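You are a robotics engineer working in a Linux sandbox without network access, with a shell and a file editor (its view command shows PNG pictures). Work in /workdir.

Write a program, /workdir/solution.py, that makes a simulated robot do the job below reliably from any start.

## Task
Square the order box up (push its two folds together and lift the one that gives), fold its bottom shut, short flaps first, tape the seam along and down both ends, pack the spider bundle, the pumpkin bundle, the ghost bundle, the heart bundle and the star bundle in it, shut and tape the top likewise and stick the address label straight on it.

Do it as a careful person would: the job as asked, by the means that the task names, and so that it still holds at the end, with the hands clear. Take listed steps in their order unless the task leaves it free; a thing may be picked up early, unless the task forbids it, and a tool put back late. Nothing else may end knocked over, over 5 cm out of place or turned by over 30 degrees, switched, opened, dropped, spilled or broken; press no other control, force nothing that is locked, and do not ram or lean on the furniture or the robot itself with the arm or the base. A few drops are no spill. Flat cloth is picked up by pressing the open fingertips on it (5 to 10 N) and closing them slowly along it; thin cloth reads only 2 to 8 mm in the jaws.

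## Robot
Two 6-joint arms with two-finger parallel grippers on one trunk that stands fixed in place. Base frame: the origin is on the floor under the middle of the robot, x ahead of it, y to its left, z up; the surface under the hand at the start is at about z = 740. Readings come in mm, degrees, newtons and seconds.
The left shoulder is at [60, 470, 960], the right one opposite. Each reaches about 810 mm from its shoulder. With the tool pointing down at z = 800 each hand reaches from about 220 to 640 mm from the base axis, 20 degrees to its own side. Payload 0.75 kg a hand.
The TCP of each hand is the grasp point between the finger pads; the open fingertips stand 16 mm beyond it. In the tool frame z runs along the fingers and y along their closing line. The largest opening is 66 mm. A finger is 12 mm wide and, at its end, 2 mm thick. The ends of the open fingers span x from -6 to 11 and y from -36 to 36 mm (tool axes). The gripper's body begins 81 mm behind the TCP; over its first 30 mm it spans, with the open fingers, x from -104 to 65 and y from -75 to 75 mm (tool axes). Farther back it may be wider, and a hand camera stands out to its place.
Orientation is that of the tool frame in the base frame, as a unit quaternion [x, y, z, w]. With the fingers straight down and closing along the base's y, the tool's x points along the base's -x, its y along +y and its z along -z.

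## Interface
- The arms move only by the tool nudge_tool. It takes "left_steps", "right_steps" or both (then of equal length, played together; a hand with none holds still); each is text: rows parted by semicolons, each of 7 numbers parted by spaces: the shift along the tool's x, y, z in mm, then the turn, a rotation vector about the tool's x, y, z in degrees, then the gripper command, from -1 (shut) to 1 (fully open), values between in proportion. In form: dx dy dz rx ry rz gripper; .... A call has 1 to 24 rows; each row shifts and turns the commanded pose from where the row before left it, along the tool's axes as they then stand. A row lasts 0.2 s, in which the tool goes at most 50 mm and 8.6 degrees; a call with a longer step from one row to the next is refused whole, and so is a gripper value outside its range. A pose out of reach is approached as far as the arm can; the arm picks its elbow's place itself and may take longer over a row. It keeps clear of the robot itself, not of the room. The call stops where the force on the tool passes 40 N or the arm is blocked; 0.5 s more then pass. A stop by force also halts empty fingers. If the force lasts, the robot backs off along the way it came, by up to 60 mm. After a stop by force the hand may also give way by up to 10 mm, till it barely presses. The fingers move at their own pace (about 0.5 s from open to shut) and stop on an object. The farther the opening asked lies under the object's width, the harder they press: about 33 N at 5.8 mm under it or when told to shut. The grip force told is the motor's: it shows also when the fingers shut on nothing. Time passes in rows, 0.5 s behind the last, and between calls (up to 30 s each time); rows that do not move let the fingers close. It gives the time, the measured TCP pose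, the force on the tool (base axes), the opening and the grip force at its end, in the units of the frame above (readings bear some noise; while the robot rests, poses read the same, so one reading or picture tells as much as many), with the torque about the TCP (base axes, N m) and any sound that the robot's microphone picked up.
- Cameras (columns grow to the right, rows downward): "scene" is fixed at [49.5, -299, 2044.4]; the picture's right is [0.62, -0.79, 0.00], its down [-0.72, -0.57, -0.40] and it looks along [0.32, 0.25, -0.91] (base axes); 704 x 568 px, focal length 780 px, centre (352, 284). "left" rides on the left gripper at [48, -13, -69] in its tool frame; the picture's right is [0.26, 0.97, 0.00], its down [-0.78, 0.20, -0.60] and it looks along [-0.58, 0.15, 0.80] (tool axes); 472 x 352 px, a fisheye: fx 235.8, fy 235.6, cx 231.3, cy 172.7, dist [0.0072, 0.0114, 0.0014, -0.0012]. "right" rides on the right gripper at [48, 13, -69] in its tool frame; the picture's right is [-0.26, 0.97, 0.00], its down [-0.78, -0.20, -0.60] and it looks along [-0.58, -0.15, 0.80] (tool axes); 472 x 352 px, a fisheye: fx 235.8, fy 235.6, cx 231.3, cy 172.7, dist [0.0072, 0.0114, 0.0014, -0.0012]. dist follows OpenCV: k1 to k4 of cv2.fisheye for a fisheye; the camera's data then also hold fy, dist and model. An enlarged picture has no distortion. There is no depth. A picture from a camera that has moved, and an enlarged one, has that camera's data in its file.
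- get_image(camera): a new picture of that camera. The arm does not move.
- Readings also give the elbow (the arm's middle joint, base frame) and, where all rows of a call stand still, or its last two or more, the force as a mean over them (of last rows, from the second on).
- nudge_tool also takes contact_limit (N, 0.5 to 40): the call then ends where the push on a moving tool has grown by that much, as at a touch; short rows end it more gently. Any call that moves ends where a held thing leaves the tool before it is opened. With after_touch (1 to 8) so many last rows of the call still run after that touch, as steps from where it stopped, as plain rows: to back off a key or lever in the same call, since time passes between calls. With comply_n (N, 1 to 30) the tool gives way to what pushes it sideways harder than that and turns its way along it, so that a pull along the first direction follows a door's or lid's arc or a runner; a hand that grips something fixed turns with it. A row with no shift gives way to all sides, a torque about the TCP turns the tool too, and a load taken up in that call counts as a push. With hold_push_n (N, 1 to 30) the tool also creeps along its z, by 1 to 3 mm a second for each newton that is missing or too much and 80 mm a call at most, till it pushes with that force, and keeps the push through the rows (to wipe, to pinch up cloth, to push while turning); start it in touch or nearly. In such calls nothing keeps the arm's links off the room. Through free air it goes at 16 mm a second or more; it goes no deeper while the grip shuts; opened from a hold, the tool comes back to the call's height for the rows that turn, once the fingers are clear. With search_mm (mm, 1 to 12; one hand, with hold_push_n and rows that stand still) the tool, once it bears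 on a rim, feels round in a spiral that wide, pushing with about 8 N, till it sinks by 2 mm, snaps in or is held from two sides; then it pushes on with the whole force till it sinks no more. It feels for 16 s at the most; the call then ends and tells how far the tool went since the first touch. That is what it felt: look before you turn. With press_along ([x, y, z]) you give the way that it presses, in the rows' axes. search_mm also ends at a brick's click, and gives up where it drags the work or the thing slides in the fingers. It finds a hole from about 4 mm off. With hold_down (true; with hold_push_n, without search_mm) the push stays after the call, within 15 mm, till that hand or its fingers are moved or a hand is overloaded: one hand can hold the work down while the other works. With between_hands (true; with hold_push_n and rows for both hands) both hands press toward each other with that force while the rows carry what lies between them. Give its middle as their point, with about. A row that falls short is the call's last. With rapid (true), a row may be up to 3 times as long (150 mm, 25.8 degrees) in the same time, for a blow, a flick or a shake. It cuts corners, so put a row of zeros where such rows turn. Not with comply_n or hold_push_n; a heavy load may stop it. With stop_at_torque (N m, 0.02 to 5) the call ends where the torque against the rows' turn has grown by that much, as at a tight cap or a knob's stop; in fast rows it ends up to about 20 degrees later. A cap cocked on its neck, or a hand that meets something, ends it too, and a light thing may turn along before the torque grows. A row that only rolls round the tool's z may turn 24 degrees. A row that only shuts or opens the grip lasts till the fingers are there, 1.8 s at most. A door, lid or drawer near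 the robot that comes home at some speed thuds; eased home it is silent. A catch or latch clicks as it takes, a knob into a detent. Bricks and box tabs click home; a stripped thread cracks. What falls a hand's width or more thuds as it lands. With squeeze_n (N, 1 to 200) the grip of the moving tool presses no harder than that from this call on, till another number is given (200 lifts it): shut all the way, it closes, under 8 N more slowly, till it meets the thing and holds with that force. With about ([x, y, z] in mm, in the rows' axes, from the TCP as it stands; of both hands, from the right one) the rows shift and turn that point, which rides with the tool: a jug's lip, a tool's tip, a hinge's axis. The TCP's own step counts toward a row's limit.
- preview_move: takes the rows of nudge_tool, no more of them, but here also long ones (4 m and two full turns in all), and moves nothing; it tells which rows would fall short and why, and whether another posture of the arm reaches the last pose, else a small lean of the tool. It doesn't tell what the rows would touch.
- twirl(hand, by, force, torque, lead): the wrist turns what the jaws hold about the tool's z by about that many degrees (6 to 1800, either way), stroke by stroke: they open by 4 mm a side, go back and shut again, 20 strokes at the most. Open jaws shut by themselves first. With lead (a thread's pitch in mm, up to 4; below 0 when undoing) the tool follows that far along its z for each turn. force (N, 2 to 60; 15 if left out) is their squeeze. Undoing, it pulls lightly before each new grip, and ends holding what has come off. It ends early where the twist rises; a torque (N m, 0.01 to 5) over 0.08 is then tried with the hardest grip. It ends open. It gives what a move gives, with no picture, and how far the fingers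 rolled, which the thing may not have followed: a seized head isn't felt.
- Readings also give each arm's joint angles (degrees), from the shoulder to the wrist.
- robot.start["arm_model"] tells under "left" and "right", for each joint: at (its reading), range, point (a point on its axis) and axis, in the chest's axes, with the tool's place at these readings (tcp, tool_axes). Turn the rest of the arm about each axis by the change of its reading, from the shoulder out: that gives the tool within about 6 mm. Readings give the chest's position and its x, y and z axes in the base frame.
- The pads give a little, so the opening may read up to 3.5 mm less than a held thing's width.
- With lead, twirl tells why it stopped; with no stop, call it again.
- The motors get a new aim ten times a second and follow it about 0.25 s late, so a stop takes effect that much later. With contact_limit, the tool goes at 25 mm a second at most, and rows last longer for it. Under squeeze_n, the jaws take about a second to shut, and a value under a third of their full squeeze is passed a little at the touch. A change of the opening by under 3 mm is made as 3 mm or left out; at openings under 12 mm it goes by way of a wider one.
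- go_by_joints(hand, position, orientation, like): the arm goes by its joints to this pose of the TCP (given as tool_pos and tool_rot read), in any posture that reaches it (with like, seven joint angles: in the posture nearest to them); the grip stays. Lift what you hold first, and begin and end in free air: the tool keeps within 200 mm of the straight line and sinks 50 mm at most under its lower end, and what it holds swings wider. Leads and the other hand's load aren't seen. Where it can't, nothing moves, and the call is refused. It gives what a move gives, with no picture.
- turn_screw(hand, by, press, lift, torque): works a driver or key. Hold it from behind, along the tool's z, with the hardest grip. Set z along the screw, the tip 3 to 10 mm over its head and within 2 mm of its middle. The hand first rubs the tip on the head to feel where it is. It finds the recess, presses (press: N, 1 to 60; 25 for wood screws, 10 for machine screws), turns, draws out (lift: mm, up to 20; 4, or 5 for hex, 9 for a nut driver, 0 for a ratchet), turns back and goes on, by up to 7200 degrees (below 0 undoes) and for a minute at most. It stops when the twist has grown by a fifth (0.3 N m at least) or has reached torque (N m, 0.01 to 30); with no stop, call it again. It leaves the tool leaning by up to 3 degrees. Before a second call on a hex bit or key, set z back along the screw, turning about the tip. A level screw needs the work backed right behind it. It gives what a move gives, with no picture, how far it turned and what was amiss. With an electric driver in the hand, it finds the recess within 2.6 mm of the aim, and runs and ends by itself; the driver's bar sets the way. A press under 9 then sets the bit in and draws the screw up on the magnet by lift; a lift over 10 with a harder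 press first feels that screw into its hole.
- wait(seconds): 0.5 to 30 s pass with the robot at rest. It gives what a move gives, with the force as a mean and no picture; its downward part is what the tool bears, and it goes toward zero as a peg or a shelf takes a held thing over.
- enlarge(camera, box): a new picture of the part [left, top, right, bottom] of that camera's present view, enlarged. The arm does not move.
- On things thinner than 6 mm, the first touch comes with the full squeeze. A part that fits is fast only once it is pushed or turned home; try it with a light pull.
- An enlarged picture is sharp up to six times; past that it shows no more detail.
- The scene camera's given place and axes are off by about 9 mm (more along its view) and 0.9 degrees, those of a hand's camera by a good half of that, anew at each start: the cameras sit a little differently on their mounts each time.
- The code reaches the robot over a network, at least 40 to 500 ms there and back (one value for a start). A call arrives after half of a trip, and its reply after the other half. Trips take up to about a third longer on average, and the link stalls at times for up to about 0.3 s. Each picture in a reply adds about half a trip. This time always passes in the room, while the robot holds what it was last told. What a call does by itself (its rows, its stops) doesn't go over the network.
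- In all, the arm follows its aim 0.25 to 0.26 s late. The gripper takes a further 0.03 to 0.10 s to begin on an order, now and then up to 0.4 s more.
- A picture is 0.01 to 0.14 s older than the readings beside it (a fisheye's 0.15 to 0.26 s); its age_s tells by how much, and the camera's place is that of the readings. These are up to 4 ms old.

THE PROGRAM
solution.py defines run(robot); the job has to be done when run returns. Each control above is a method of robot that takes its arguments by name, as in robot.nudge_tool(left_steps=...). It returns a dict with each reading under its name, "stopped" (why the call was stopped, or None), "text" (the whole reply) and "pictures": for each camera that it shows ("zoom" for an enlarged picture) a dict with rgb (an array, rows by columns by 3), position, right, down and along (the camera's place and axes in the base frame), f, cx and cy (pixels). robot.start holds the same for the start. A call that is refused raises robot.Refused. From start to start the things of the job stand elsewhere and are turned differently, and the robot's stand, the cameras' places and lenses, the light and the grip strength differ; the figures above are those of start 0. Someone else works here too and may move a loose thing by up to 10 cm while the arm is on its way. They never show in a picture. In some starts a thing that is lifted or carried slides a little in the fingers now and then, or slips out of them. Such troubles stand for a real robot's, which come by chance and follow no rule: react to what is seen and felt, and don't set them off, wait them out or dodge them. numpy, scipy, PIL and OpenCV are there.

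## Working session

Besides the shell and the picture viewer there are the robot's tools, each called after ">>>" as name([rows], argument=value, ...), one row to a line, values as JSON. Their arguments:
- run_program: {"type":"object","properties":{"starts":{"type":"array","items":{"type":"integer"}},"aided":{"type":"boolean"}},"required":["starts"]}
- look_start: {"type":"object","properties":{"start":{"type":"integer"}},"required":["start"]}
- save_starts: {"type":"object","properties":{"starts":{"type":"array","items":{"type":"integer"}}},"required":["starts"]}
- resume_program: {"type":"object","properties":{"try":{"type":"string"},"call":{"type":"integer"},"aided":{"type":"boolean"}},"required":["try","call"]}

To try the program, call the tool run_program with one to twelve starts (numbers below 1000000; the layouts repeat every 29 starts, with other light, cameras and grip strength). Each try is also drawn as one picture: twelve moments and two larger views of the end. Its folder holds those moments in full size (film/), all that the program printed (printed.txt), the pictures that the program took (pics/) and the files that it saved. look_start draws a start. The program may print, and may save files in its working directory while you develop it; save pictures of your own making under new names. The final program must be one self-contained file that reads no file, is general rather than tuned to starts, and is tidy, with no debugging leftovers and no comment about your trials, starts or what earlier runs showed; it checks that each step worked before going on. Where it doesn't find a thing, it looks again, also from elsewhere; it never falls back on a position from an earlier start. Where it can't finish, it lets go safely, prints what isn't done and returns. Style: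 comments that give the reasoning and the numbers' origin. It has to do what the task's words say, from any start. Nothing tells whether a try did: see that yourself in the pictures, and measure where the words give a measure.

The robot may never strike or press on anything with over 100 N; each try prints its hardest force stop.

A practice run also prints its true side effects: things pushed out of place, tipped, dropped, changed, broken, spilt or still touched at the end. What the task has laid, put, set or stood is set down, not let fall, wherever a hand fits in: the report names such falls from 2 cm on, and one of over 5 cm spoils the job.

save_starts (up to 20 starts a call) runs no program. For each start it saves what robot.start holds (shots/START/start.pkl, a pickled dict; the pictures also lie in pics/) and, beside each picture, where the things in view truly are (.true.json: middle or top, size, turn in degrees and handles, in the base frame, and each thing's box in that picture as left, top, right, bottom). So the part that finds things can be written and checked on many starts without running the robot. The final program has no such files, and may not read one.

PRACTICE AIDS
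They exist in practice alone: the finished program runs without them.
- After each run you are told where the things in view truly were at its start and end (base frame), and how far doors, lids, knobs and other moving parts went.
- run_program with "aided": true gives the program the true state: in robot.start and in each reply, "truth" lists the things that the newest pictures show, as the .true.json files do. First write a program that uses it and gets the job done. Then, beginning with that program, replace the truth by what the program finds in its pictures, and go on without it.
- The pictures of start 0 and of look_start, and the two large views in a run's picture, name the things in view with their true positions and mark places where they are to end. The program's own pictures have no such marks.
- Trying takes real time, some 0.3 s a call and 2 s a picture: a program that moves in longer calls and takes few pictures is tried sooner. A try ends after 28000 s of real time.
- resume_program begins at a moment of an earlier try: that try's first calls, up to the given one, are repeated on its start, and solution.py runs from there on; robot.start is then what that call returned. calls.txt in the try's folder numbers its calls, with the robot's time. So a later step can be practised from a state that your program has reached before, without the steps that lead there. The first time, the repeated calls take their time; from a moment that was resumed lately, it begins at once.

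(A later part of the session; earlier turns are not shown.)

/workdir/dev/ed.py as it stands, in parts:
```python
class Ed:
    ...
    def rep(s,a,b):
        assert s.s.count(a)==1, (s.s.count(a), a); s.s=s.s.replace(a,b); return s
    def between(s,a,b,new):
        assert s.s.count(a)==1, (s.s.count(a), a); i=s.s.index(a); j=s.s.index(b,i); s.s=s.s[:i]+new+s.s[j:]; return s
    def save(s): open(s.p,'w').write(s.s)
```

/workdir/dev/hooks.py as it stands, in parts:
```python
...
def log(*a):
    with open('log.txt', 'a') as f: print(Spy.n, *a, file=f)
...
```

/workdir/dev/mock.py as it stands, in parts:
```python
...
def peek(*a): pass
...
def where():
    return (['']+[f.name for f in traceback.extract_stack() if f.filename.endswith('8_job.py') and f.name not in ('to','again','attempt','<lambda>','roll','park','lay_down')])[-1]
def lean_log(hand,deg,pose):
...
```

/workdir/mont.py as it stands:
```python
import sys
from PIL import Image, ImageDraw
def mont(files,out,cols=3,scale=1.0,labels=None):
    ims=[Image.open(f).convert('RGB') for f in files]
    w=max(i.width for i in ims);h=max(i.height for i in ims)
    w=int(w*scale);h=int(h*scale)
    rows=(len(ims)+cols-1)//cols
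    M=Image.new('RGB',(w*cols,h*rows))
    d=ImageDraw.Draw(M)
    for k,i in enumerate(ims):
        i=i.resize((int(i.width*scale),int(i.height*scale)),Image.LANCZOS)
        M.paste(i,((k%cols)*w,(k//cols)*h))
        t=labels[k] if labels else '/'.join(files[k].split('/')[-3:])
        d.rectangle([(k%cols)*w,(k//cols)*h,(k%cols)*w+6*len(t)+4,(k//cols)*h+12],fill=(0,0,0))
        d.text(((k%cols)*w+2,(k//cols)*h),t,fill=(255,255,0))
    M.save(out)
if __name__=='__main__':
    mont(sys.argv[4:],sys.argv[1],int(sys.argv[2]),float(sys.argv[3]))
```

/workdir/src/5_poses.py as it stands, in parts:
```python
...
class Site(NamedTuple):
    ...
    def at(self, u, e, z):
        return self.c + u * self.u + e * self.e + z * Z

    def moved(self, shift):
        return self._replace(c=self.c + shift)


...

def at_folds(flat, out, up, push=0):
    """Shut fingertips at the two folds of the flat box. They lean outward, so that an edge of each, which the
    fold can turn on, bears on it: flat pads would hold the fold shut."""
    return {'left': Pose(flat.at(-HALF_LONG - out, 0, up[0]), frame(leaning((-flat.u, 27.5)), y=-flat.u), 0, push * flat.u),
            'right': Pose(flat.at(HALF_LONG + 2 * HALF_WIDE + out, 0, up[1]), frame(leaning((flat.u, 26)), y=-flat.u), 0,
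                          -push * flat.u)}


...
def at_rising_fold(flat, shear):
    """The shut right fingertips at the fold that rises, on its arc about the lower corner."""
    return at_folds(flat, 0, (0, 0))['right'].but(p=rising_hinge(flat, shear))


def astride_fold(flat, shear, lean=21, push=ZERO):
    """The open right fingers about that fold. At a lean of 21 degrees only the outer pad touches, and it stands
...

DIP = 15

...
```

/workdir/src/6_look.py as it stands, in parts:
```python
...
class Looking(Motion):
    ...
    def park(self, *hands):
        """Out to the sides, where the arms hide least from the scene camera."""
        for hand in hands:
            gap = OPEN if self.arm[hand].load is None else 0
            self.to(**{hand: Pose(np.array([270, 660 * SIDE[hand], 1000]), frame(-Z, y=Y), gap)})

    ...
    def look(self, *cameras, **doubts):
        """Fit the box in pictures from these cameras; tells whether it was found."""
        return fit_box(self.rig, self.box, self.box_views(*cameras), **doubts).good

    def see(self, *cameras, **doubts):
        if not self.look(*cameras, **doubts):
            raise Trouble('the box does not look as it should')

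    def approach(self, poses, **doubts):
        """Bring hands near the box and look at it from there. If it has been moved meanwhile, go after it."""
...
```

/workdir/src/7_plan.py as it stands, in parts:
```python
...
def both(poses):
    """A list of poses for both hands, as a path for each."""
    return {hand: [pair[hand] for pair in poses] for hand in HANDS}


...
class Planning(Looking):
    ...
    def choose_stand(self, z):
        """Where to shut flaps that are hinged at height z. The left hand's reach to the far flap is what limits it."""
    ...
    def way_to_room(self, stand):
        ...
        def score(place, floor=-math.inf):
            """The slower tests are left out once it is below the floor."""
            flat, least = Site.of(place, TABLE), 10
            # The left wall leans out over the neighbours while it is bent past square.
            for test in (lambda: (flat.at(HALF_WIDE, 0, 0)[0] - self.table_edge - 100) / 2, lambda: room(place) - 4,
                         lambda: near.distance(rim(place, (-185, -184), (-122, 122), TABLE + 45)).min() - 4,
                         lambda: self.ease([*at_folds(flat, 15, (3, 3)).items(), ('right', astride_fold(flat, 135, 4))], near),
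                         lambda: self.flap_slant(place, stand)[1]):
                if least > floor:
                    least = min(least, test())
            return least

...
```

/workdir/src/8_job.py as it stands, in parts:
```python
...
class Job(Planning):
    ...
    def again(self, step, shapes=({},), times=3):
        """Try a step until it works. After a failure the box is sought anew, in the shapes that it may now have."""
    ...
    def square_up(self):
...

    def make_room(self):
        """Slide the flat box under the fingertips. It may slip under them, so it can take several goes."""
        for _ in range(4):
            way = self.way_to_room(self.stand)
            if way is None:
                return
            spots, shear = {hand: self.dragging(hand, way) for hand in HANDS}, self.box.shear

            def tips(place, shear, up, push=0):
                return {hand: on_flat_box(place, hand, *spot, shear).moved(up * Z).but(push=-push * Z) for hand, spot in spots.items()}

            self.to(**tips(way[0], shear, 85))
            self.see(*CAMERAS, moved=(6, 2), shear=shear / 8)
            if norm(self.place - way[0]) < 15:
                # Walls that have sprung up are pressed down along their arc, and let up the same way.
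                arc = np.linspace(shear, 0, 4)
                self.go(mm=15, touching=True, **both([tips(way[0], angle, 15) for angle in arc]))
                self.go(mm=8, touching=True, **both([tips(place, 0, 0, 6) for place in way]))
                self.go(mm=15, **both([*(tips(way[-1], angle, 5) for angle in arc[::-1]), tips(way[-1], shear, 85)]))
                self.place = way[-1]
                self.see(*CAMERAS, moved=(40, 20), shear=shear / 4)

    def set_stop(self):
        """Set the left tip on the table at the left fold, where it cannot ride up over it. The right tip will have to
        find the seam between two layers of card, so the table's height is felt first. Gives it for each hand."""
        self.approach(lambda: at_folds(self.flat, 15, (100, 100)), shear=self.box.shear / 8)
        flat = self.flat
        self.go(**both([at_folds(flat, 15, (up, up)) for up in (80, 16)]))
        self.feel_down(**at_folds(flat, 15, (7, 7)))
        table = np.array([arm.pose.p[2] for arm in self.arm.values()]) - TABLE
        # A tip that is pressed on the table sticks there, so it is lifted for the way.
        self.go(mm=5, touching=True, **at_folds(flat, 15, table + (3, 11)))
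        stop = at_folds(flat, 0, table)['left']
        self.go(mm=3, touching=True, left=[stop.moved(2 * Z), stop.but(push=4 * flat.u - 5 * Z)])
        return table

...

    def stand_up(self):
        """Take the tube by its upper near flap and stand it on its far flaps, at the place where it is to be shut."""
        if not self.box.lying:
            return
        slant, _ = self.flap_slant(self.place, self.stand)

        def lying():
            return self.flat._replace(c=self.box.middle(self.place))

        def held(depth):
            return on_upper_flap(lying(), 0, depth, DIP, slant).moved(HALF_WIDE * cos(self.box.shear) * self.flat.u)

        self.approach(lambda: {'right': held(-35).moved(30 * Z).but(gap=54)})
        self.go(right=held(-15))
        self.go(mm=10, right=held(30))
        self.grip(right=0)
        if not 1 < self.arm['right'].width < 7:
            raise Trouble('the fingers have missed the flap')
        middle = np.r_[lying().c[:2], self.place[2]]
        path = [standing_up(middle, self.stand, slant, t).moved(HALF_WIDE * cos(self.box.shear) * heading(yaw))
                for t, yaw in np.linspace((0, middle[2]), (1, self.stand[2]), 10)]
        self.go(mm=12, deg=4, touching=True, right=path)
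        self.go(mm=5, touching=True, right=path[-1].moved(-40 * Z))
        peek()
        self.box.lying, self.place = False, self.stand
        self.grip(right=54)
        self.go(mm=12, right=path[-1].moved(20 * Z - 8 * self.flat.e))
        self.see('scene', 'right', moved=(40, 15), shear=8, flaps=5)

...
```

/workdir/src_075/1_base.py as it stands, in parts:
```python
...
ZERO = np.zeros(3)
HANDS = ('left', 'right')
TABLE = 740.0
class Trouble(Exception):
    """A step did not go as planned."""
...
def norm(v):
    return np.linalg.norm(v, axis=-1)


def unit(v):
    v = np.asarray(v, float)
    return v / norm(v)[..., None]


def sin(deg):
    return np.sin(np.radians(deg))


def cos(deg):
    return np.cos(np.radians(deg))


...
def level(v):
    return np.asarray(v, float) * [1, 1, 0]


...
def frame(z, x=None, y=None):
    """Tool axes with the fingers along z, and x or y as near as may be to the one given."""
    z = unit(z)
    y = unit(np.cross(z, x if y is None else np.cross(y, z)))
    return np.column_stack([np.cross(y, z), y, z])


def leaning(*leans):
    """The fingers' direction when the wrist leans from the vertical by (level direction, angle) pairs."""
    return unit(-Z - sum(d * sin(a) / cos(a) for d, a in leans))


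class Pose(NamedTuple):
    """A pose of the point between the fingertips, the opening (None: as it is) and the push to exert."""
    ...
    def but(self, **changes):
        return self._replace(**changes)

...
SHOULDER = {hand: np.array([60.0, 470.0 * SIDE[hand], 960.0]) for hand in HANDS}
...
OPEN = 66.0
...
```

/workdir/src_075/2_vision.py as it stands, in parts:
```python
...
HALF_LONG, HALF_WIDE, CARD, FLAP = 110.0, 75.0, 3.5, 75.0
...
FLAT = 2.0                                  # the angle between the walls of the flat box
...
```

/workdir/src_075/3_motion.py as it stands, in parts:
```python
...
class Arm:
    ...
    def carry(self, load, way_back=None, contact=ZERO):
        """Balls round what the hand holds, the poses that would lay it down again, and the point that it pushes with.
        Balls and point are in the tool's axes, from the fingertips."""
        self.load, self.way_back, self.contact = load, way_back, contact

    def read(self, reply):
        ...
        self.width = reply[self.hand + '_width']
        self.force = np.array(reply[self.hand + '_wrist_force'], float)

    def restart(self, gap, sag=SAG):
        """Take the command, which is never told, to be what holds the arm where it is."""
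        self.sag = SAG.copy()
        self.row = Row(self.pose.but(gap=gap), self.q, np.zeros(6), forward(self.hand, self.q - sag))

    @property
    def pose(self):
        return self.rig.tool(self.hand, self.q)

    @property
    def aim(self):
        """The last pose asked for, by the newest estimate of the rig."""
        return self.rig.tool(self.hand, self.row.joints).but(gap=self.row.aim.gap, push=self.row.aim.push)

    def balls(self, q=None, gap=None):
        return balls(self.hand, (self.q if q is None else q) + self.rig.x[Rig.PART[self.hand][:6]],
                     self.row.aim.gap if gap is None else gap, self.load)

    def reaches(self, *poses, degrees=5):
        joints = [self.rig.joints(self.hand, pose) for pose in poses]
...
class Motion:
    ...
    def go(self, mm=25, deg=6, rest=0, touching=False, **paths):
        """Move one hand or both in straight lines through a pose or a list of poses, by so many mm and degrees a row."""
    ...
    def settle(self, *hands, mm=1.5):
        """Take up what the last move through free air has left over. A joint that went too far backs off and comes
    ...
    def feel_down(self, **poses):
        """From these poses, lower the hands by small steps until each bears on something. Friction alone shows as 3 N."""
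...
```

```bash
cd /workdir; cat > ls1 <<'EOF'
#!/bin/sh
# ls1 RUN_START step pattern [n]: log of one step
f=/workdir/runs/${1%%_*}_start${1##*_}/log.txt
awk "/===== $2 /{p=1;print;next} /===== /{p=0} p" $f | sed -e 's/_run_code\///; s/| wall \[[^]]*\] //; s/ \(bt\|ft\|lt\|rt\|bb\|fb\|lb\|rb\)=-\?[01]\b//g; s/\[ */[/g; s/  */ /g; s/np.float64//g; s/array//g; s/ q \[[^]]*\]//g; s/\(\.[0-9]\)[0-9]\{3,\}/\1/g; s/attempt\///' | grep -E "${3:-.}" | head -${4:-60} | cut -c1-${5:-200}
EOF
chmod +x ls1; for s in 37 40 36; do echo "== $s"; ./ls1 076_$s 1 'open_folds|bend_w|peek|span|fit|trying' 22 | tail -13; done
```

```text
== 37
68 peek front [415. -190. 742.] yaw -92.0 tilt 0 b=165 l=15 r=15
69 open_folds l [415 -78 739] err [4.2 -0.4 0.2] F [-5 26 10] w 0 | r [403 -432 819] err [-3.4 9.3 8.7] F [-1 -15 4] w 0
70 peek front [415. -192. 742.] yaw -92.0 tilt 0 b=149 l=31 r=31
70 span [374.9 373.8 373.8 371.5] 10.4
71 fit s ok 173 0.92 s1 [410.2 -191.5 -92.1] shear 32 [1. -1. -1. 1.] | true front [415. -192. 742.] yaw -92.0 tilt 0 b=149 l=31 r=31
73 open_folds l [416 -79 740] err [1.1 -1.6 0.2] F [-4 8 7] w 0 | r [401 -444 800] err [-0.4 -1.4 1.2] F [3 -8 4] w 0
74 open_folds r [401 -467 799] err [1.3 0.3 0.7] F [-4 2 0] w 0
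75 open_folds r [401 -467 868] err [0.7 -0.2 -0.7] F [-1 1 -4] w 0
76 bend_walls r [401 -441 872] err [-0.1 -0.3 0.2] F [4 -2 -1] w 66
78 fit r+s ok 209 0.73 s15 [415. -196.1 -94. ] shear 46 [2. -2. -1. 1.] | true front [420. -195. 759.] yaw -94.0 tilt 9 b=143 l=37 r=37
79 bend_walls r [402 -417 860] err [1.4 -8.5 4.6] F [-1 -16 22] w 65
80 bend_walls r [405 -410 865] err [0. 0. 0.] F [-1 -1 2] w 66
80 stopped in row 3 (right hand): the force on the tool passed its limit at 49 N (the readings are from after the stop); the commanded pose is now the measured one; trying again ['attempt', 'bend_wall
== 40
63 peek front [361. 2. 742.] yaw -91.0 tilt 0 b=168 l=12 r=12
64 open_folds l [364 115 740] err [5.5 -2.1 0.3] F [-3 23 7] w 0 | r [366 -237 817] err [6.1 10.2 10. ] F [-1 -18 4] w 0
65 peek front [363. 1. 742.] yaw -90.0 tilt 0 b=150 l=30 r=30
65 span [371.5 370.4 370.4 369. ] 10.3
66 fit s ok 184 0.94 s0 [361.9 5.2 -89.8] shear 31 [-1. -0. 1. 1.] | true front [363. 1. 742.] yaw -90.0 tilt 0 b=150 l=30 r=30
68 open_folds l [365 114 740] err [0.9 -1.3 -0. ] F [-4 8 8] w 0 | r [364 -248 797] err [1.4 -1.9 1.2] F [1 -9 5] w 0
69 open_folds r [361 -270 795] err [-1.8 1.2 -0.8] F [4 2 -3] w 0
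70 open_folds r [361 -271 863] err [-1.9 0.1 -2.9] F [0 0 -3] w 0
71 bend_walls r [365 -246 874] err [1.9 -1.3 1.5] F [-4 -3 -1] w 66
73 fit r+s BAD 235 0.51 s14 [361.9 5.2 -89.8] shear 25 [-1. -0. 1. 1.] | true front [369. -4. 759.] yaw -92.0 tilt 9 b=144 l=36 r=36
73 the box does not look as it should; trying again ['attempt', 'bend_walls', 'see']
86 fit s+l+r BAD 578 0.00 s0 [361.9 5.2 -89.8] shear 2 [-1. -0. 1. 1.] | true front [432. -314. 813.] yaw -116.0 tilt 17 b=160 l=20
86 fit s+l+r BAD 475 0.03 s7 [361.9 5.2 -89.8] shear 25 [-1. -0. 1. 1.] | true front [432. -314. 813.] yaw -116.0 tilt 17 b=160 l=20
== 36
68 open_folds l [376 -111 741] err [0. 0. 0.] F [-2 4 4] w 0 | r [364 -485 769] err [0. 0. 0.] F [0 -2 0] w 0
68 stopped in row 9 (left hand): the force on the tool passed its limit at 40 N (the readings are from after the stop); the commanded pose is now the measured one; trying again ['attempt', 'open_folds
83 fit s+l+r ok 663 0.96 s2 [374.6 -226.7 -92. ] shear 2 [2. -3. -5. 3.] | true front [377. -227. 742.] yaw -92.0 tilt 0 b=178 l=2
83 fit s+l+r ok 611 0.93 s9 [375.7 -226.4 -92.2] shear 3 [1. 2. -3. 3.] | true front [377. -227. 742.] yaw -92.0 tilt 0 b=178 l=2
83 fit s+l+r ok 512 0.72 s16 [375.4 -227.5 -92.5] shear 31 [4. -3. 22. 4.] | true front [377. -227. 742.] yaw -92.0 tilt 0 b=178 l=2
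83 fit s+l+r ok 489 0.70 s30 [374.2 -228.6 -92.5] shear 35 [-1. -3. 26. 2.] | true front [377. -227. 742.] yaw -92.0 tilt 0 b=178 l=2
83 fit s+l+r BAD 422 0.34 s9 [373.9 -220.2 -91. ] shear 85 [1. -0. -2. 1.] | true front [377. -227. 742.] yaw -92.0 tilt 0 b=178 l=2
88 fit l+r+s ok 259 0.91 s1 [375. -227.2 -92. ] shear 2 [2. -3. -6. 4.] | true front [377. -227. 742.] yaw -92.0 tilt 0 b=178 l=2 r=2
99 open_folds r [368 -498 744] err [2. -4.4 0.5] F [0 -9 5] w 0
100 open_folds/settle r [369 -498 743] err [3.6 -4.3 -0.2] F [3 -10 5] w 0
101 open_folds/settle r [364 -497 743] err [-1.7 -3.3 -0.4] F [1 -12 3] w 0
102 open_folds/settle r [367 -497 743] err [0.9 -2.9 -0.1] F [2 -16 1] w 0
103 open_folds r [367 -495 743] err [1.2 -10.7 -0. ] F [2 -24 -2] w 0
```

```bash
cd /workdir; ls runs/076_start37/pics | tail -30 | head -30 | tr '\n' ' '; ls runs/076_start37/ | tr '\n' ' '; sed -n 70,82p runs/076_start37/calls.txt | cut -c1-120; sed -n '/def open_folds/,/def square_up/p' src_073/6_job.py | cut -c1-170
```

```text
053_zoom.json 053_zoom.png 058_left.json 058_left.png 059_right.json 059_right.png 060_zoom.json 060_zoom.png 064_left.json 064_left.png 065_right.json 065_right.png 066_zoom.json 066_zoom.png 086_scene.json 086_scene.png 088_scene.json 088_scene.png 089_zoom.json 089_zoom.png 096_right.json 096_right.png 097_zoom.json 097_zoom.png 112_scene.json 112_scene.png 114_left.json 114_left.png 116_right.json 116_right.png calls.txt film film.png fit_006_s.jpg fit_019_l.jpg fit_033_r.jpg fit_040_l.jpg fit_040_r.jpg fit_040_s.jpg fit_046_l.jpg fit_046_r.jpg fit_046_s.jpg fit_051_l.jpg fit_051_r.jpg fit_051_s.jpg fit_071_s.jpg fit_078_r.jpg fit_078_s.jpg fit_094_l.jpg fit_094_r.jpg fit_094_s.jpg log.txt pics printed.txt solution.py state_34_80.2.pkl 70 132.3 s get_image
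71 132.4 s enlarge
72 138.1 s nudge_tool
73 142.4 s nudge_tool
74 143.6 s nudge_tool
75 144.8 s nudge_tool
76 146.0 s nudge_tool
77 146.1 s get_image
78 146.2 s enlarge
79 148.6 s nudge_tool
80 149.7 s nudge_tool
81 151.1 s nudge_tool
82 152.9 s nudge_tool
    def open_folds(self, seam):
        """Push the folds together and lift the right one, by a tip that high over the table. Gives the table's height."""
        left, right = self.arm['left'], self.arm['right']
        self.make_room()
        planned = self.place.copy()
        self.to(**at_folds(Site.of(planned, TABLE), 15, (100, 100)))
        self.see('left', 'right', 'scene', moved=(4, 1), shear=0.1)
        if norm(self.place - planned) > 15:
            raise Trouble('the box has been moved')
        flat = Site.of(self.place, TABLE)
        self.go(**both([at_folds(flat, 15, (up, up)) for up in (80, 12)]))
        # The right tip has to find the seam between two layers of card, so the table's height is felt first.
        self.feel_down(**at_folds(flat, 15, (2, 2)))
        table = np.array([left.pose.p[2], right.pose.p[2]]) - TABLE

        def tips(out, push, lift=0):
            """The left tip stays on the table, where it cannot ride up over its fold."""
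            poses = at_folds(flat, out, table + (0, seam + lift), push)
            return {**poses, 'left': poses['left'].but(push=poses['left'].push - 5 * Z)}

        self.go(mm=5, right=tips(12, 0, 5)['right'])
        self.go(mm=4, right=tips(7, 0)['right'])
        self.settle('right')
        self.go(mm=3, touching=True, left=tips(0, 4)['left'])
        self.go(mm=3, touching=True, right=tips(-3, 0)['right'])
        # The creases buckle under some 25 N. The readings are led to 29 N, since the robot stops at 40.
        push, spans = 10, []
        for lift in (0, 0, 0, 25):
            self.go(mm=3, touching=True, **tips(0, push, lift))
            spans.append(norm(right.pose.p - left.pose.p))
            push += min(0.6 * (29 - (right.force - left.force) @ flat.u / 2), 32 - push, 4 if lift else 10)
        peek()
        self.go(mm=5, touching=True, left=tips(0, push)['left'], right=tips(-6, push, 60)['right'])
        peek()
        # A box that opens is 8 mm shorter from fold to fold by now; one that tilts as a plate is not.
        shorter = spans[2] - norm(right.pose.p - left.pose.p)
        log('span', np.array(spans), shorter)
        self.box.shear = 28
        if shorter > 3 and self.look('scene', moved=(25, 8), shear=8) and self.box.shear > 15:
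            return table[1]
        self.box.shear = FLAT
        self.go(mm=6, touching=True, **both([tips(0, 6, 4), tips(15, 0, 4)]))
        raise Trouble('the fold did not give')

    def raise_walls(self, table):
        """Swing the walls up, with the left tip as a stop, and on past square: their creases spring back by 50 degrees."""
        flat = Site.of(self.place, TABLE + table)
        stop = self.arm['left'].pose.but(push=5 * flat.u)
        rising = [at_rising_fold(flat, shear) for shear in np.linspace(min(self.box.shear + 3, 70), 76, 7)]
        self.go(mm=7, touching=True, left=[stop] * len(rising), right=[pose.but(push=5 * unit(stop.p - pose.p)) for pose in rising])
        # The stop has to make way for the left wall. From then on a push downward keeps the box from sliding.
        pinning = -14 * Z - 3 * flat.u
        self.go(mm=7, touching=True, left=stop, right=at_rising_fold(flat, 79, pinning))
        self.go(mm=12, touching=True, left=[stop.but(push=ZERO).moved(out * flat.u + up * Z) for out, up in ((-12, 10), (-50, 65), (-120, 130))],
                right=[at_rising_fold(flat, shear, pinning) for shear in (82, 88, 96)])
        peek()
        self.park('left')
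        self.go(mm=7, touching=True, right=[at_rising_fold(flat, shear, -down * Z - on * flat.u)
                                            for shear, down, on in ((105, 13, 3), (115, 9, 1), (125, 7, 0), (136, 6, 0))])
        peek()
        log('height', self.arm['right'].pose.p[2] - flat.c[2])
        self.go(mm=8, touching=True, right=[at_rising_fold(flat, shear, -2 * Z) for shear in range(128, 87, -8)])
        self.go(right=[self.arm['right'].aim.but(push=ZERO).moved(out * flat.u + up * Z) for out, up in ((5, 25), (60, 70))])

    def square_up(self):
```

```bash
cd /workdir; ls runs/076_start37/pics | tr '\n' ' ' | sed 's/[0-9a-z_]*.json//g'; python3 mont.py v/a.png 2 1.3 runs/076_start37/fit_078_r.jpg runs/076_start37/fit_078_s.jpg runs/076_start40/fit_073_r.jpg runs/076_start40/fit_073_s.jpg; for s in 29 30 31 36 37 38 40 43 48 49 53 54; do echo "== $s"; ./ls1 076_$s 1 'span|open_folds l' 400 | grep -A2 -B0 span | grep -v '^--' | cut -c1-140 | head -6; done
```

```text
 000_left.png  000_right.png  000_scene.png  006_scene.png  007_scene.png  008_zoom.png  012_left.png  016_left.png  020_left.png  022_left.png  025_left.png  031_right.png  035_right.png  039_right.png  041_right.png  044_right.png  051_left.png  052_right.png  053_zoom.png  058_left.png  059_right.png  060_zoom.png  064_left.png  065_right.png  066_zoom.png  086_scene.png  088_scene.png  089_zoom.png  096_right.png  097_zoom.png  112_scene.png  114_left.png  116_right.png == 29
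76 span [370.8 370.9 370.9 371.1] -0.2
77 open_folds l [376 81 741] err [-1.5 -3.3 0.1] F [4 -7 2] w 0 | r [337 -313 752] err [-2.1 0.8 0.7] F [4 2 -2] w 0
109 open_folds l [380 64 743] err [0.7 -2.6 2.6] F [-3 14 11] w 0 | r [337 -305 744] err [-2.7 -3.4 -1.6] F [0 -17 0] w 0
115 span [371.1 371.1 371.3 371.3] -0.3
116 open_folds l [378 79 741] err [-3.2 -2.1 0.2] F [4 -6 1] w 0 | r [335 -316 751] err [-2.2 0.6 0.7] F [3 2 -3] w 0
146 open_folds l [387 62 743] err [3.2 -2.2 1.9] F [-3 16 13] w 0 | r [334 -306 749] err [-2.5 -3.4 -0.6] F [-3 -18 0] w 0
== 30
69 span [372.2 371.7 371.6 370.1] 10.2
72 open_folds l [457 30 740] err [0.3 -1.1 -0. ] F [-1 9 6] w 0 | r [414 -329 797] err [-2.1 -1. 2.8] F [0 -11 6] w 0
137 open_folds l [455 30 742] err [1.2 -1. 2.5] F [-3 17 13] w 0 | r [375 -334 742] err [-2.7 -3.1 -2.7] F [0 -16 -2] w 0
143 span [372.9 372.6 372.4 370.2] 12.4
146 open_folds l [461 29 739] err [1. -2.4 -0.2] F [-3 8 6] w 0 | r [377 -323 797] err [-0.7 -0.2 2.3] F [1 -8 6] w 0
212 open_folds l [458 30 742] err [-0.3 -0.9 2.6] F [-3 13 7] w 0 | r [418 -340 747] err [-2.5 -3.1 -1.4] F [2 -14 0] w 0
== 31
70 span [374.5 373.8 373.8 372.1] 8.4
73 open_folds l [408 -7 740] err [1.9 -1.2 0.1] F [-6 14 11] w 0 | r [351 -368 796] err [-1.9 -0.7 2. ] F [-2 -15 8] w 0
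== 36
110 span [373.9 373.9 373.9 372.1] 9.4
113 open_folds l [394 -116 741] err [6.4 -0.4 0.2] F [-4 18 11] w 0 | r [356 -479 796] err [-2.6 -0.4 3.3] F [-1 -21 10] w 0
178 open_folds l [359 -114 743] err [1.1 -3.2 2.3] F [-8 26 15] w 0 | r [392 -487 750] err [0.1 -7.8 2.7] F [4 -30 0] w 0
184 span [374.5 374.5 373.9 371.4] 10.8
187 open_folds l [361 -116 741] err [-0.3 -3.4 0.3] F [-2 10 6] w 0 | r [386 -472 797] err [-1.7 3.2 3.7] F [-2 -9 7] w 0
== 37
70 span [374.9 373.8 373.8 371.5] 10.4
73 open_folds l [416 -79 740] err [1.1 -1.6 0.2] F [-4 8 7] w 0 | r [401 -444 800] err [-0.4 -1.4 1.2] F [3 -8 4] w 0
== 38
81 span [372.6 372. 370.5 370.9] -0.0
82 open_folds l [383 -66 743] err [-10.2 -11. 1.3] F [6 -23 -2] w 0 | r [390 -438 752] err [-3.3 16.8 0.9] F [-5 19 1] w 0
114 open_folds l [381 -83 742] err [1. -1.4 0.1] F [-8 21 11] w 0 | r [392 -455 746] err [-2.2 -3.7 0.2] F [-1 -18 -3] w 0
120 span [372.2 371. 371.1 368.8] 10.5
123 open_folds l [386 -87 742] err [1.8 -2.6 -0.2] F [-4 10 6] w 0 | r [386 -447 797] err [-2.8 -0.3 1.1] F [0 -8 5] w 0
176 open_folds l [390 -77 742] err [0.4 -0.4 0.2] F [-6 18 12] w 0 | r [380 -450 750] err [-1.9 -3. 0.4] F [-2 -17 1] w 0
== 40
65 span [371.5 370.4 370.4 369. ] 10.3
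68 open_folds l [365 114 740] err [0.9 -1.3 -0. ] F [-4 8 8] w 0 | r [364 -248 797] err [1.4 -1.9 1.2] F [1 -9 5] w 0
== 43
67 span [372.5 371.3 371.4 369.1] 10.4
70 open_folds l [442 9 741] err [1. -1.5 0.5] F [-3 7 6] w 0 | r [427 -354 796] err [0.1 -1.4 1.1] F [2 -6 5] w 0
122 open_folds l [443 9 741] err [-0.7 -0.7 0.1] F [-5 14 12] w 0 | r [440 -363 746] err [1.2 -2.6 -0.4] F [0 -14 1] w 0
128 span [371.9 371.8 371.4 369.5] 11.7
131 open_folds l [453 4 741] err [0.6 -3.2 0.2] F [-2 7 5] w 0 | r [438 -355 798] err [0.7 1. 1.4] F [1 -5 3] w 0
196 open_folds l [449 7 741] err [0.6 -2.4 0. ] F [-6 16 11] w 0 | r [441 -366 750] err [-2.2 -4.8 -0.6] F [-4 -15 2] w 0
== 48
76 span [371.5 371.2 370.9 369.6] 8.6
79 open_folds l [363 94 741] err [1.9 -2.2 -0.1] F [-4 10 8] w 0 | r [346 -269 797] err [-0.8 -0.9 1.9] F [1 -10 5] w 0
== 49
76 span [372.9 372.8 373.1 371. ] 9.9
79 open_folds l [407 -82 739] err [5.8 -1.4 0.2] F [-3 14 8] w 0 | r [344 -439 800] err [1.4 0.1 4.5] F [-2 -15 8] w 0
156 open_folds l [353 -81 740] err [0.7 -2.1 0.5] F [-2 16 12] w 0 | r [362 -454 748] err [1.7 -5.7 2.2] F [-1 -19 -1] w 0
162 span [373.7 373.2 373.2 371. ] 10.5
165 open_folds l [360 -84 741] err [1.8 -3.1 1.1] F [-1 8 5] w 0 | r [361 -445 799] err [0.1 -1.2 2.9] F [0 -8 6] w 0
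241 open_folds l [352 -84 742] err [-0.1 -1.8 2.1] F [-8 23 12] w 0 | r [356 -457 753] err [0.5 -4.6 3. ] F [0 -20 0] w 0
== 53
69 span [370.4 370.2 369.2 367.2] 8.9
72 open_folds l [400 -36 741] err [1. -2.4 0.1] F [-4 10 7] w 0 | r [351 -392 797] err [1.4 -0.8 1.7] F [0 -7 5] w 0
== 54
68 span [371.3 371.6 371.4 371.2] -0.1
69 open_folds l [418 113 739] err [-3.2 -5.3 0.2] F [5 -7 1] w 0 | r [325 -270 750] err [-2.9 1. 0.4] F [3 2 -2] w 0
101 open_folds l [421 103 739] err [1.4 -0.6 0. ] F [-1 12 8] w 0 | r [325 -255 743] err [-2.3 -0.5 -1.8] F [-2 -12 -2] w 0
107 span [370.9 370.8 370.8 368.9] 12.5
110 open_folds l [422 103 739] err [-0.9 -3. -0.3] F [-4 5 6] w 0 | r [339 -248 795] err [-0.8 0.2 0.4] F [1 -2 1] w 0
164 open_folds l [447 103 741] err [1.5 -2.2 2.3] F [-1 12 9] w 0 | r [366 -260 747] err [-0.6 -3.1 -1.7] F [-1 -13 -2] w 0
```

View /workdir/v/a.png

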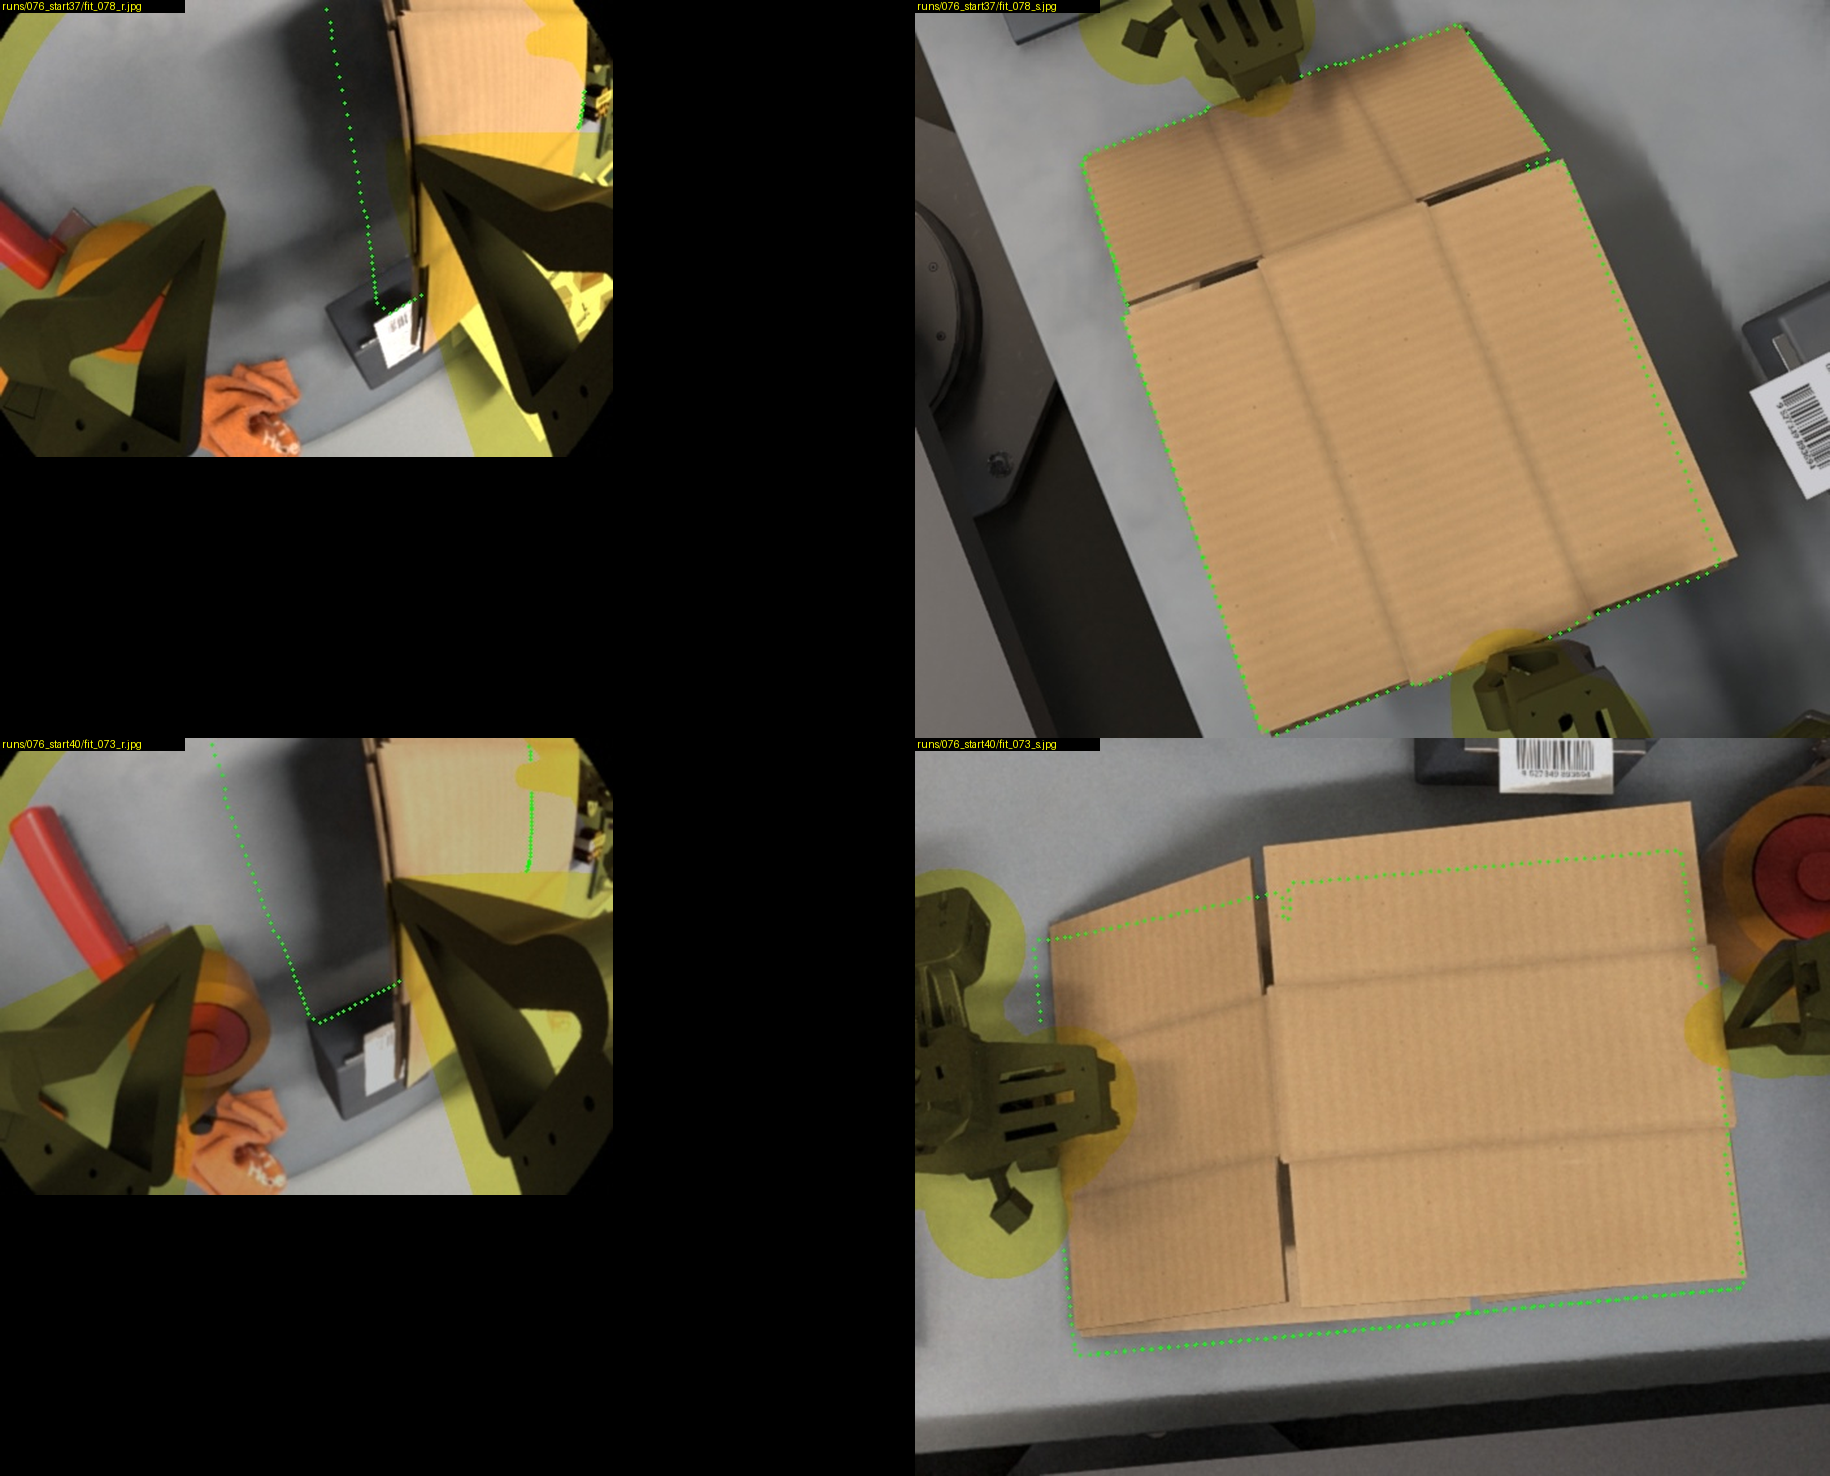

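```bash
cd /workdir; rm -rf src_076; cp -r src src_076; cat dev/ed.py; cat > /tmp/e.py <<'EOF'
exec(open('/workdir/dev/ed.py').read())
Ed('5_poses.py').between('def at_folds(', 'DIP = 15', '''def at_rising_fold(flat, shear, lean, push=ZERO):
    """The right hand open, with the edge of its outer fingertip in the notch between the two walls' edges, and the
    wrist leaning outward by so much. Past square it also leans toward the robot, for the reach."""
    R = frame(leaning((flat.u, lean), (-flat.e, np.interp(shear, (96, 125), (0, 20)))), y=-flat.u)
    notch = flat.at(HALF_LONG + 2 * HALF_WIDE * cos(shear), 0, CARD + 2 * HALF_WIDE * sin(shear))
    return Pose(notch - R @ OUTER_TIP, R, OPEN, push)


def at_fold(flat, hand, out, up, push=0):
    """A fingertip at a fold of the flat box. It leans outward, so that an edge bears on the fold, which that can turn
    on: a flat pad would hold it shut."""
    if hand == 'right':
        return at_rising_fold(flat, 0, 22, -push * flat.u).moved(out * flat.u + (up - CARD) * Z)
    return Pose(flat.at(-HALF_LONG - out, 0, up), frame(leaning((-flat.u, 27.5)), y=-flat.u), 0, push * flat.u)


''').rep('def at_rising_fold(flat, shear, lean, push=ZERO):', 'OUTER_TIP = -OPEN / 2 * Y\n\n\ndef at_rising_fold(flat, shear, lean, push=ZERO):').save()
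Ed('7_plan.py').rep("[*at_folds(flat, 15, (3, 3)).items(), ('right', astride_fold(flat, 135, 4))]", "[*((hand, at_fold(flat, hand, 15, 3)) for hand in HANDS), ('right', at_rising_fold(flat, 135, 5))]").save()
Ed('3_motion.py').rep('''    @property
    def aim(self):''', '''    @property
    def point(self):
        """Where the point is that it pushes with."""
        return self.pose.p + self.pose.R @ self.contact

    @property
    def aim(self):''').save()
Ed('8_job.py').between('    def square_up(self):', '    def make_room(self):', '''    def square_up(self):
        self.stand = self.choose_stand(TABLE + 163.5)
        # The seam between the layers is some 8 mm over the table; other heights make up for the error of the feel.
        seams = itertools.cycle((7.3, 5.8, 8.8, 7.3, 4.8))

        def attempt():
            self.arm['right'].carry(None)
            if self.box.shear < 14:
                self.box.shear = FLAT
            if self.box.shear < 50:
                self.make_room()
            if self.box.shear < 76:
                self.arm['right'].carry(None, contact=OUTER_TIP)
                if self.box.shear < 14:
                    self.open_folds(next(seams))
                else:
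                    self.catch_fold()
                self.bend_walls()

        self.again(attempt, [{'shear': shear} for shear in (FLAT, 25, 45, 65, 85)], times=8)
        self.arm['right'].carry(None)

''').between('    def set_stop(self):', '    def stand_up(self):', '''    def set_stop(self, *hands):
        """Feel for the table beside the folds with these hands, and give its height for each. The left tip is then
        set down at its fold as a stop: there it cannot ride up over the card."""
        flat = self.flat
        self.go(**{hand: [at_fold(flat, hand, 15, up) for up in (80, 16)] for hand in hands})
        self.feel_down(**{hand: at_fold(flat, hand, 15, 7) for hand in hands})
        table = {hand: self.arm[hand].point[2] - TABLE for hand in hands}
        # A tip that is pressed on the table sticks there, so it is lifted for the way.
        self.go(mm=5, touching=True, **{hand: at_fold(flat, hand, 15, table[hand] + (3 if hand == 'left' else 12)) for hand in hands})
        stop = at_fold(flat, 'left', 0, table['left'])
        self.go(mm=3, touching=True, left=[stop.moved(2 * Z), stop.but(push=-5 * Z)])
        return table

    def open_folds(self, seam):
        """Push the folds together and lift the right one, by a tip that high over the table."""
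        self.approach(lambda: {hand: at_fold(self.flat, hand, 15, 100) for hand in HANDS})
        left, right, flat, table = self.arm['left'], self.arm['right'], self.flat, self.set_stop(*HANDS)

        def tips(out, push, lift=0):
            """The table's friction bears some of the push for the left tip."""
            return {'left': at_fold(flat, 'left', max(out, 0), table['left']).but(push=0.75 * push * flat.u - 5 * Z),
                    'right': at_fold(flat, 'right', out, table['right'] + seam + lift, push)}

        self.go(mm=4, right=tips(9, 0)['right'])
        self.settle('right')
        self.go(mm=3, touching=True, **tips(-3, 0))
        # The creases buckle under some 25 N. The readings are led to 32 N, since the robot stops at 40.
        push, spans = 10, []
        for lift in (0, 0, 0, 25):
            self.go(mm=3, touching=True, **tips(0, push, lift))
            spans.append(norm(right.point - left.point))
            push += min(0.6 * (32 - max(norm(right.force), norm(left.force))), 32 - push, 2 if lift else 10)
        peek()
        self.go(mm=5, touching=True, **tips(-6, 0.7 * push, 60))
        peek()
        # A box that opens is 8 mm shorter from fold to fold by now; one that tilts as a plate is not.
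        shorter = spans[2] - norm(right.point - left.point)
        log('span', np.array(spans), shorter, table)
        self.box.shear = 28
        if shorter < 3 or not self.look('scene', moved=(25, 8), shear=8) or self.box.shear < 15:
            self.box.shear = FLAT
            self.go(mm=6, touching=True, **both([tips(0, 6, 4), tips(15, 0, 4)]))
            raise Trouble('the fold did not give')

    def catch_fold(self):
        """Get the tip into the notch of walls that stand open already. They are soft, so the inner tip presses them
        down to a known height. At a lean of 3.5 degrees the outer one is then level with the notch."""
        self.approach(lambda: {'left': at_fold(self.flat, 'left', 15, 100),
                               'right': at_rising_fold(self.flat, self.box.shear, 3.5).moved(25 * self.flat.u + 70 * Z)}, shear=6)
        self.set_stop('left')
        flat, shear = self.flat, min(self.box.shear - 7, 50)
        self.go(mm=6, touching=True, right=[at_rising_fold(flat, angle, 3.5).moved(out * flat.u)
                                            for angle, out in ((self.box.shear + 5, 18), (shear, 14), (shear, 0))])
        self.go(deg=4, touching=True, right=[at_rising_fold(flat, shear, lean, -4 * flat.u) for lean in (3.5, 14)])
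        self.box.shear = shear
        peek()

    def bend_walls(self):
        """Swing the walls up against the left tip, and on past square to where they meet, at 135 degrees.
        From there they spring back to about 84. Aimed at the stop, the push does not tip the box."""
        right, flat, stop = self.arm['right'], self.flat, self.arm['left'].pose
        arc = [at_rising_fold(flat, shear, np.interp(shear, (30, 76), (18, 9))) for shear in np.linspace(self.box.shear, 76, 7)]
        self.go(mm=7, touching=True, left=[stop.but(push=5 * flat.u - 3 * Z)] * len(arc),
                right=[pose.but(push=5 * unit(stop.p - pose.p - pose.R @ OUTER_TIP)) for pose in arc])
        peek()
        # The stop has to make way for the left wall. From then on a push downward keeps the box from sliding.
        pinning = -15 * Z - 4 * flat.u
        self.go(mm=7, deg=4, touching=True, right=at_rising_fold(flat, 79, 7, pinning))
        peek()
        if abs(right.pose.p[2] - right.aim.p[2]) > 12:
            raise Trouble('the finger has slipped off the fold')
        home = unit(level(SHOULDER['left'] - stop.p))
        self.go(mm=12, touching=True, left=[stop.moved(up * Z - out * flat.u + back * home) for out, up, back in ((12, 10, 0), (45, 65, 5), (55, 130, 70))],
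                right=[at_rising_fold(flat, shear, 6, pinning) for shear in (82, 88, 96)])
        self.box.shear = 96
        if self.look('left', 'scene', moved=(30, 6), shear=8) and self.box.shear < 85:
            raise Trouble('the box slides instead of bending')
        flat = self.flat
        self.park('left')
        self.go(mm=7, touching=True, right=[at_rising_fold(flat, shear, 5, -down * Z - on * flat.u)
                                            for shear, down, on in ((105, 13, 2), (115, 10, 1), (125, 8, 0), (135, 8, 0))])
        peek()
        self.go(mm=8, touching=True, right=[at_rising_fold(flat, shear, 5) for shear in range(128, 87, -8)])
        # The outer tip may have wedged itself into the notch, so the inner one holds the box down while it is drawn out.
        inner, tilted = right.aim.p - right.aim.R @ OUTER_TIP, at_rising_fold(flat, 88, -14)
        self.go(deg=4, touching=True, right=tilted.but(p=inner + tilted.R @ OUTER_TIP, push=-3 * Z))
        peek()
        self.go(right=[right.aim.but(push=ZERO).moved(out * flat.u + up * Z) for out, up in ((0, 25), (50, 90))])
        self.box.shear = 84
        self.see('scene', 'right', moved=(40, 10), shear=8)
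        if self.box.shear < 70:
            raise Trouble('the box does not stay square')

''').save()
EOF
python3 /tmp/e.py; grep -n "at_folds\|astride_fold\|rising_hinge" src/* dev/mock.py; echo "DEV['times']=3; DEV['stop']=1" > dev/s.py; ./build.sh dev/s.py; cat dev/mock.py | head -70
```

```text
class Ed:
    def __init__(s,p): s.p='/workdir/src/'+p; s.s=open(s.p).read()
    def rep(s,a,b):
        assert s.s.count(a)==1, (s.s.count(a), a); s.s=s.s.replace(a,b); return s
    def between(s,a,b,new):
        assert s.s.count(a)==1, (s.s.count(a), a); i=s.s.index(a); j=s.s.index(b,i); s.s=s.s[:i]+new+s.s[j:]; return s
    def save(s): open(s.p,'w').write(s.s)
"""kinematic dry run of the whole job on a layout: reach, leans, clearances"""
exec(open('/workdir/dev/lay.py').read())
import traceback
V=len(sys.argv)>1 and sys.argv[1]=='v'
def say(*a):
    if V: print(*a)
log=say
def peek(*a): pass
shot_=shot
true_thing=true_roller=true_in_box=true_box=shot_bundle=shot_all=lambda *a: ''
notes={}
def where():
    return (['']+[f.name for f in traceback.extract_stack() if f.filename.endswith('8_job.py') and f.name not in ('to','again','attempt','<lambda>','roll','park','lay_down')])[-1]
def lean_log(hand,deg,pose):
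    if deg>2: k=(STEP,where(),hand[0],'lean'); notes[k]=max(notes.get(k,0),deg)
def play(self,paths,touching):
    near=self.neighbours(); w=where()
    for rows in zip(*paths.values()):
        for hand,row in zip(paths,rows): a=self.arm[hand]; a.row=row; a.q=row.joints.copy(); a.width=max(row.aim.gap,{'take_gun':22,'hold_flaps':22}.get(w,45 if w in('take_bundle','stow') else 22 if a.load is not None else 3))
        self.rows+=1
        for hand in paths:
            a=self.arm[hand]; m,r=a.balls(); o,ro=self.arm['left' if hand=='right' else 'right'].balls()
            d=(norm(m[:,None]-o)-ro-r[:,None]).min()
            if d<0: k=(STEP,w,'arms'); notes[k]=min(notes.get(k,0),round(d))
            if d<-10 and V and w=="carry_open_box": D=norm(m[:,None]-o)-ro-r[:,None]; i,j=np.unravel_index(D.argmin(),D.shape); print("ARMS",hand,round(d),i,j,m[i],o[j],a.pose.p,self.arm["left" if hand=="right" else "right"].pose.p)
            if w in ('take_gun','put_gun_back','take_bundle','take_label'): n=Solids.of([PLATE,FAR_SIDE])
            else: n=near
            if a.load is not None and hand=='right' and len(a.load)>1: n=Solids.of([PLATE,FAR_SIDE]).plus(at_place(BOARD.plus(BUNDLE_ZONE),self.board)).plus(at_place(FEEDER.plus(LABEL),self.label)) if w not in ('take_gun','put_gun_back') else n
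            d=(n.distance(m[:-5])-r[:-5]).min()
            if d<-3: k=(STEP,w,hand[0],'near'); notes[k]=min(notes.get(k,0),round(d))
Motion.play=play
Motion.call=lambda self,name,**k: {}
Motion.view=lambda self,c,*a,**k: c
Motion.feel_down=lambda self,**p: self.go(**{h:q.moved(-2*Z) for h,q in p.items()})
Job.look=lambda self,*a,**k: True
Job.see_gun=lambda *a: True
refine=lambda views,solids,like,place: place
refine_label=lambda view,near,z: None if view=='scene' and z==LABEL_HEIGHT else near
refine_bundle=lambda view,bundle,near,z: near
exec(open('/workdir/dev/mock_more.py').read())
for st in map(int,sys.argv[1+V:]):
    shot=shot_; job=layout(st%29); shot=lambda *a: None; notes.clear(); job.rows=0; t=time.time()
    G=json.load(open('/workdir/dev/guns.json'))
    if str(st%29) in G: job.gun=np.array(G[str(st%29)],float)
    job.true_bundles=job.bundles; job.bundles={}
    job.rig.x[:36]=np.random.default_rng(st).normal(size=36)*(2*Rig.ARM_SPREAD)*0.8
    STEP=0; job.park(*HANDS); out=''
    for STEP,(name,step) in list(enumerate(job.steps()))[1:]:
        try: step()
        except Trouble as e: out='FAILED %d %s %s %s'%(STEP,name,e,[f.name for f in traceback.extract_tb(e.__traceback__) if f.filename.endswith('8_job.py')][-2:]); break
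    print(st,out,'rows',job.rows,'%.0fs'%(time.time()-t),' '.join('%s=%d'%('/'.join(map(str,k)),v) for k,v in notes.items()),flush=True)
```

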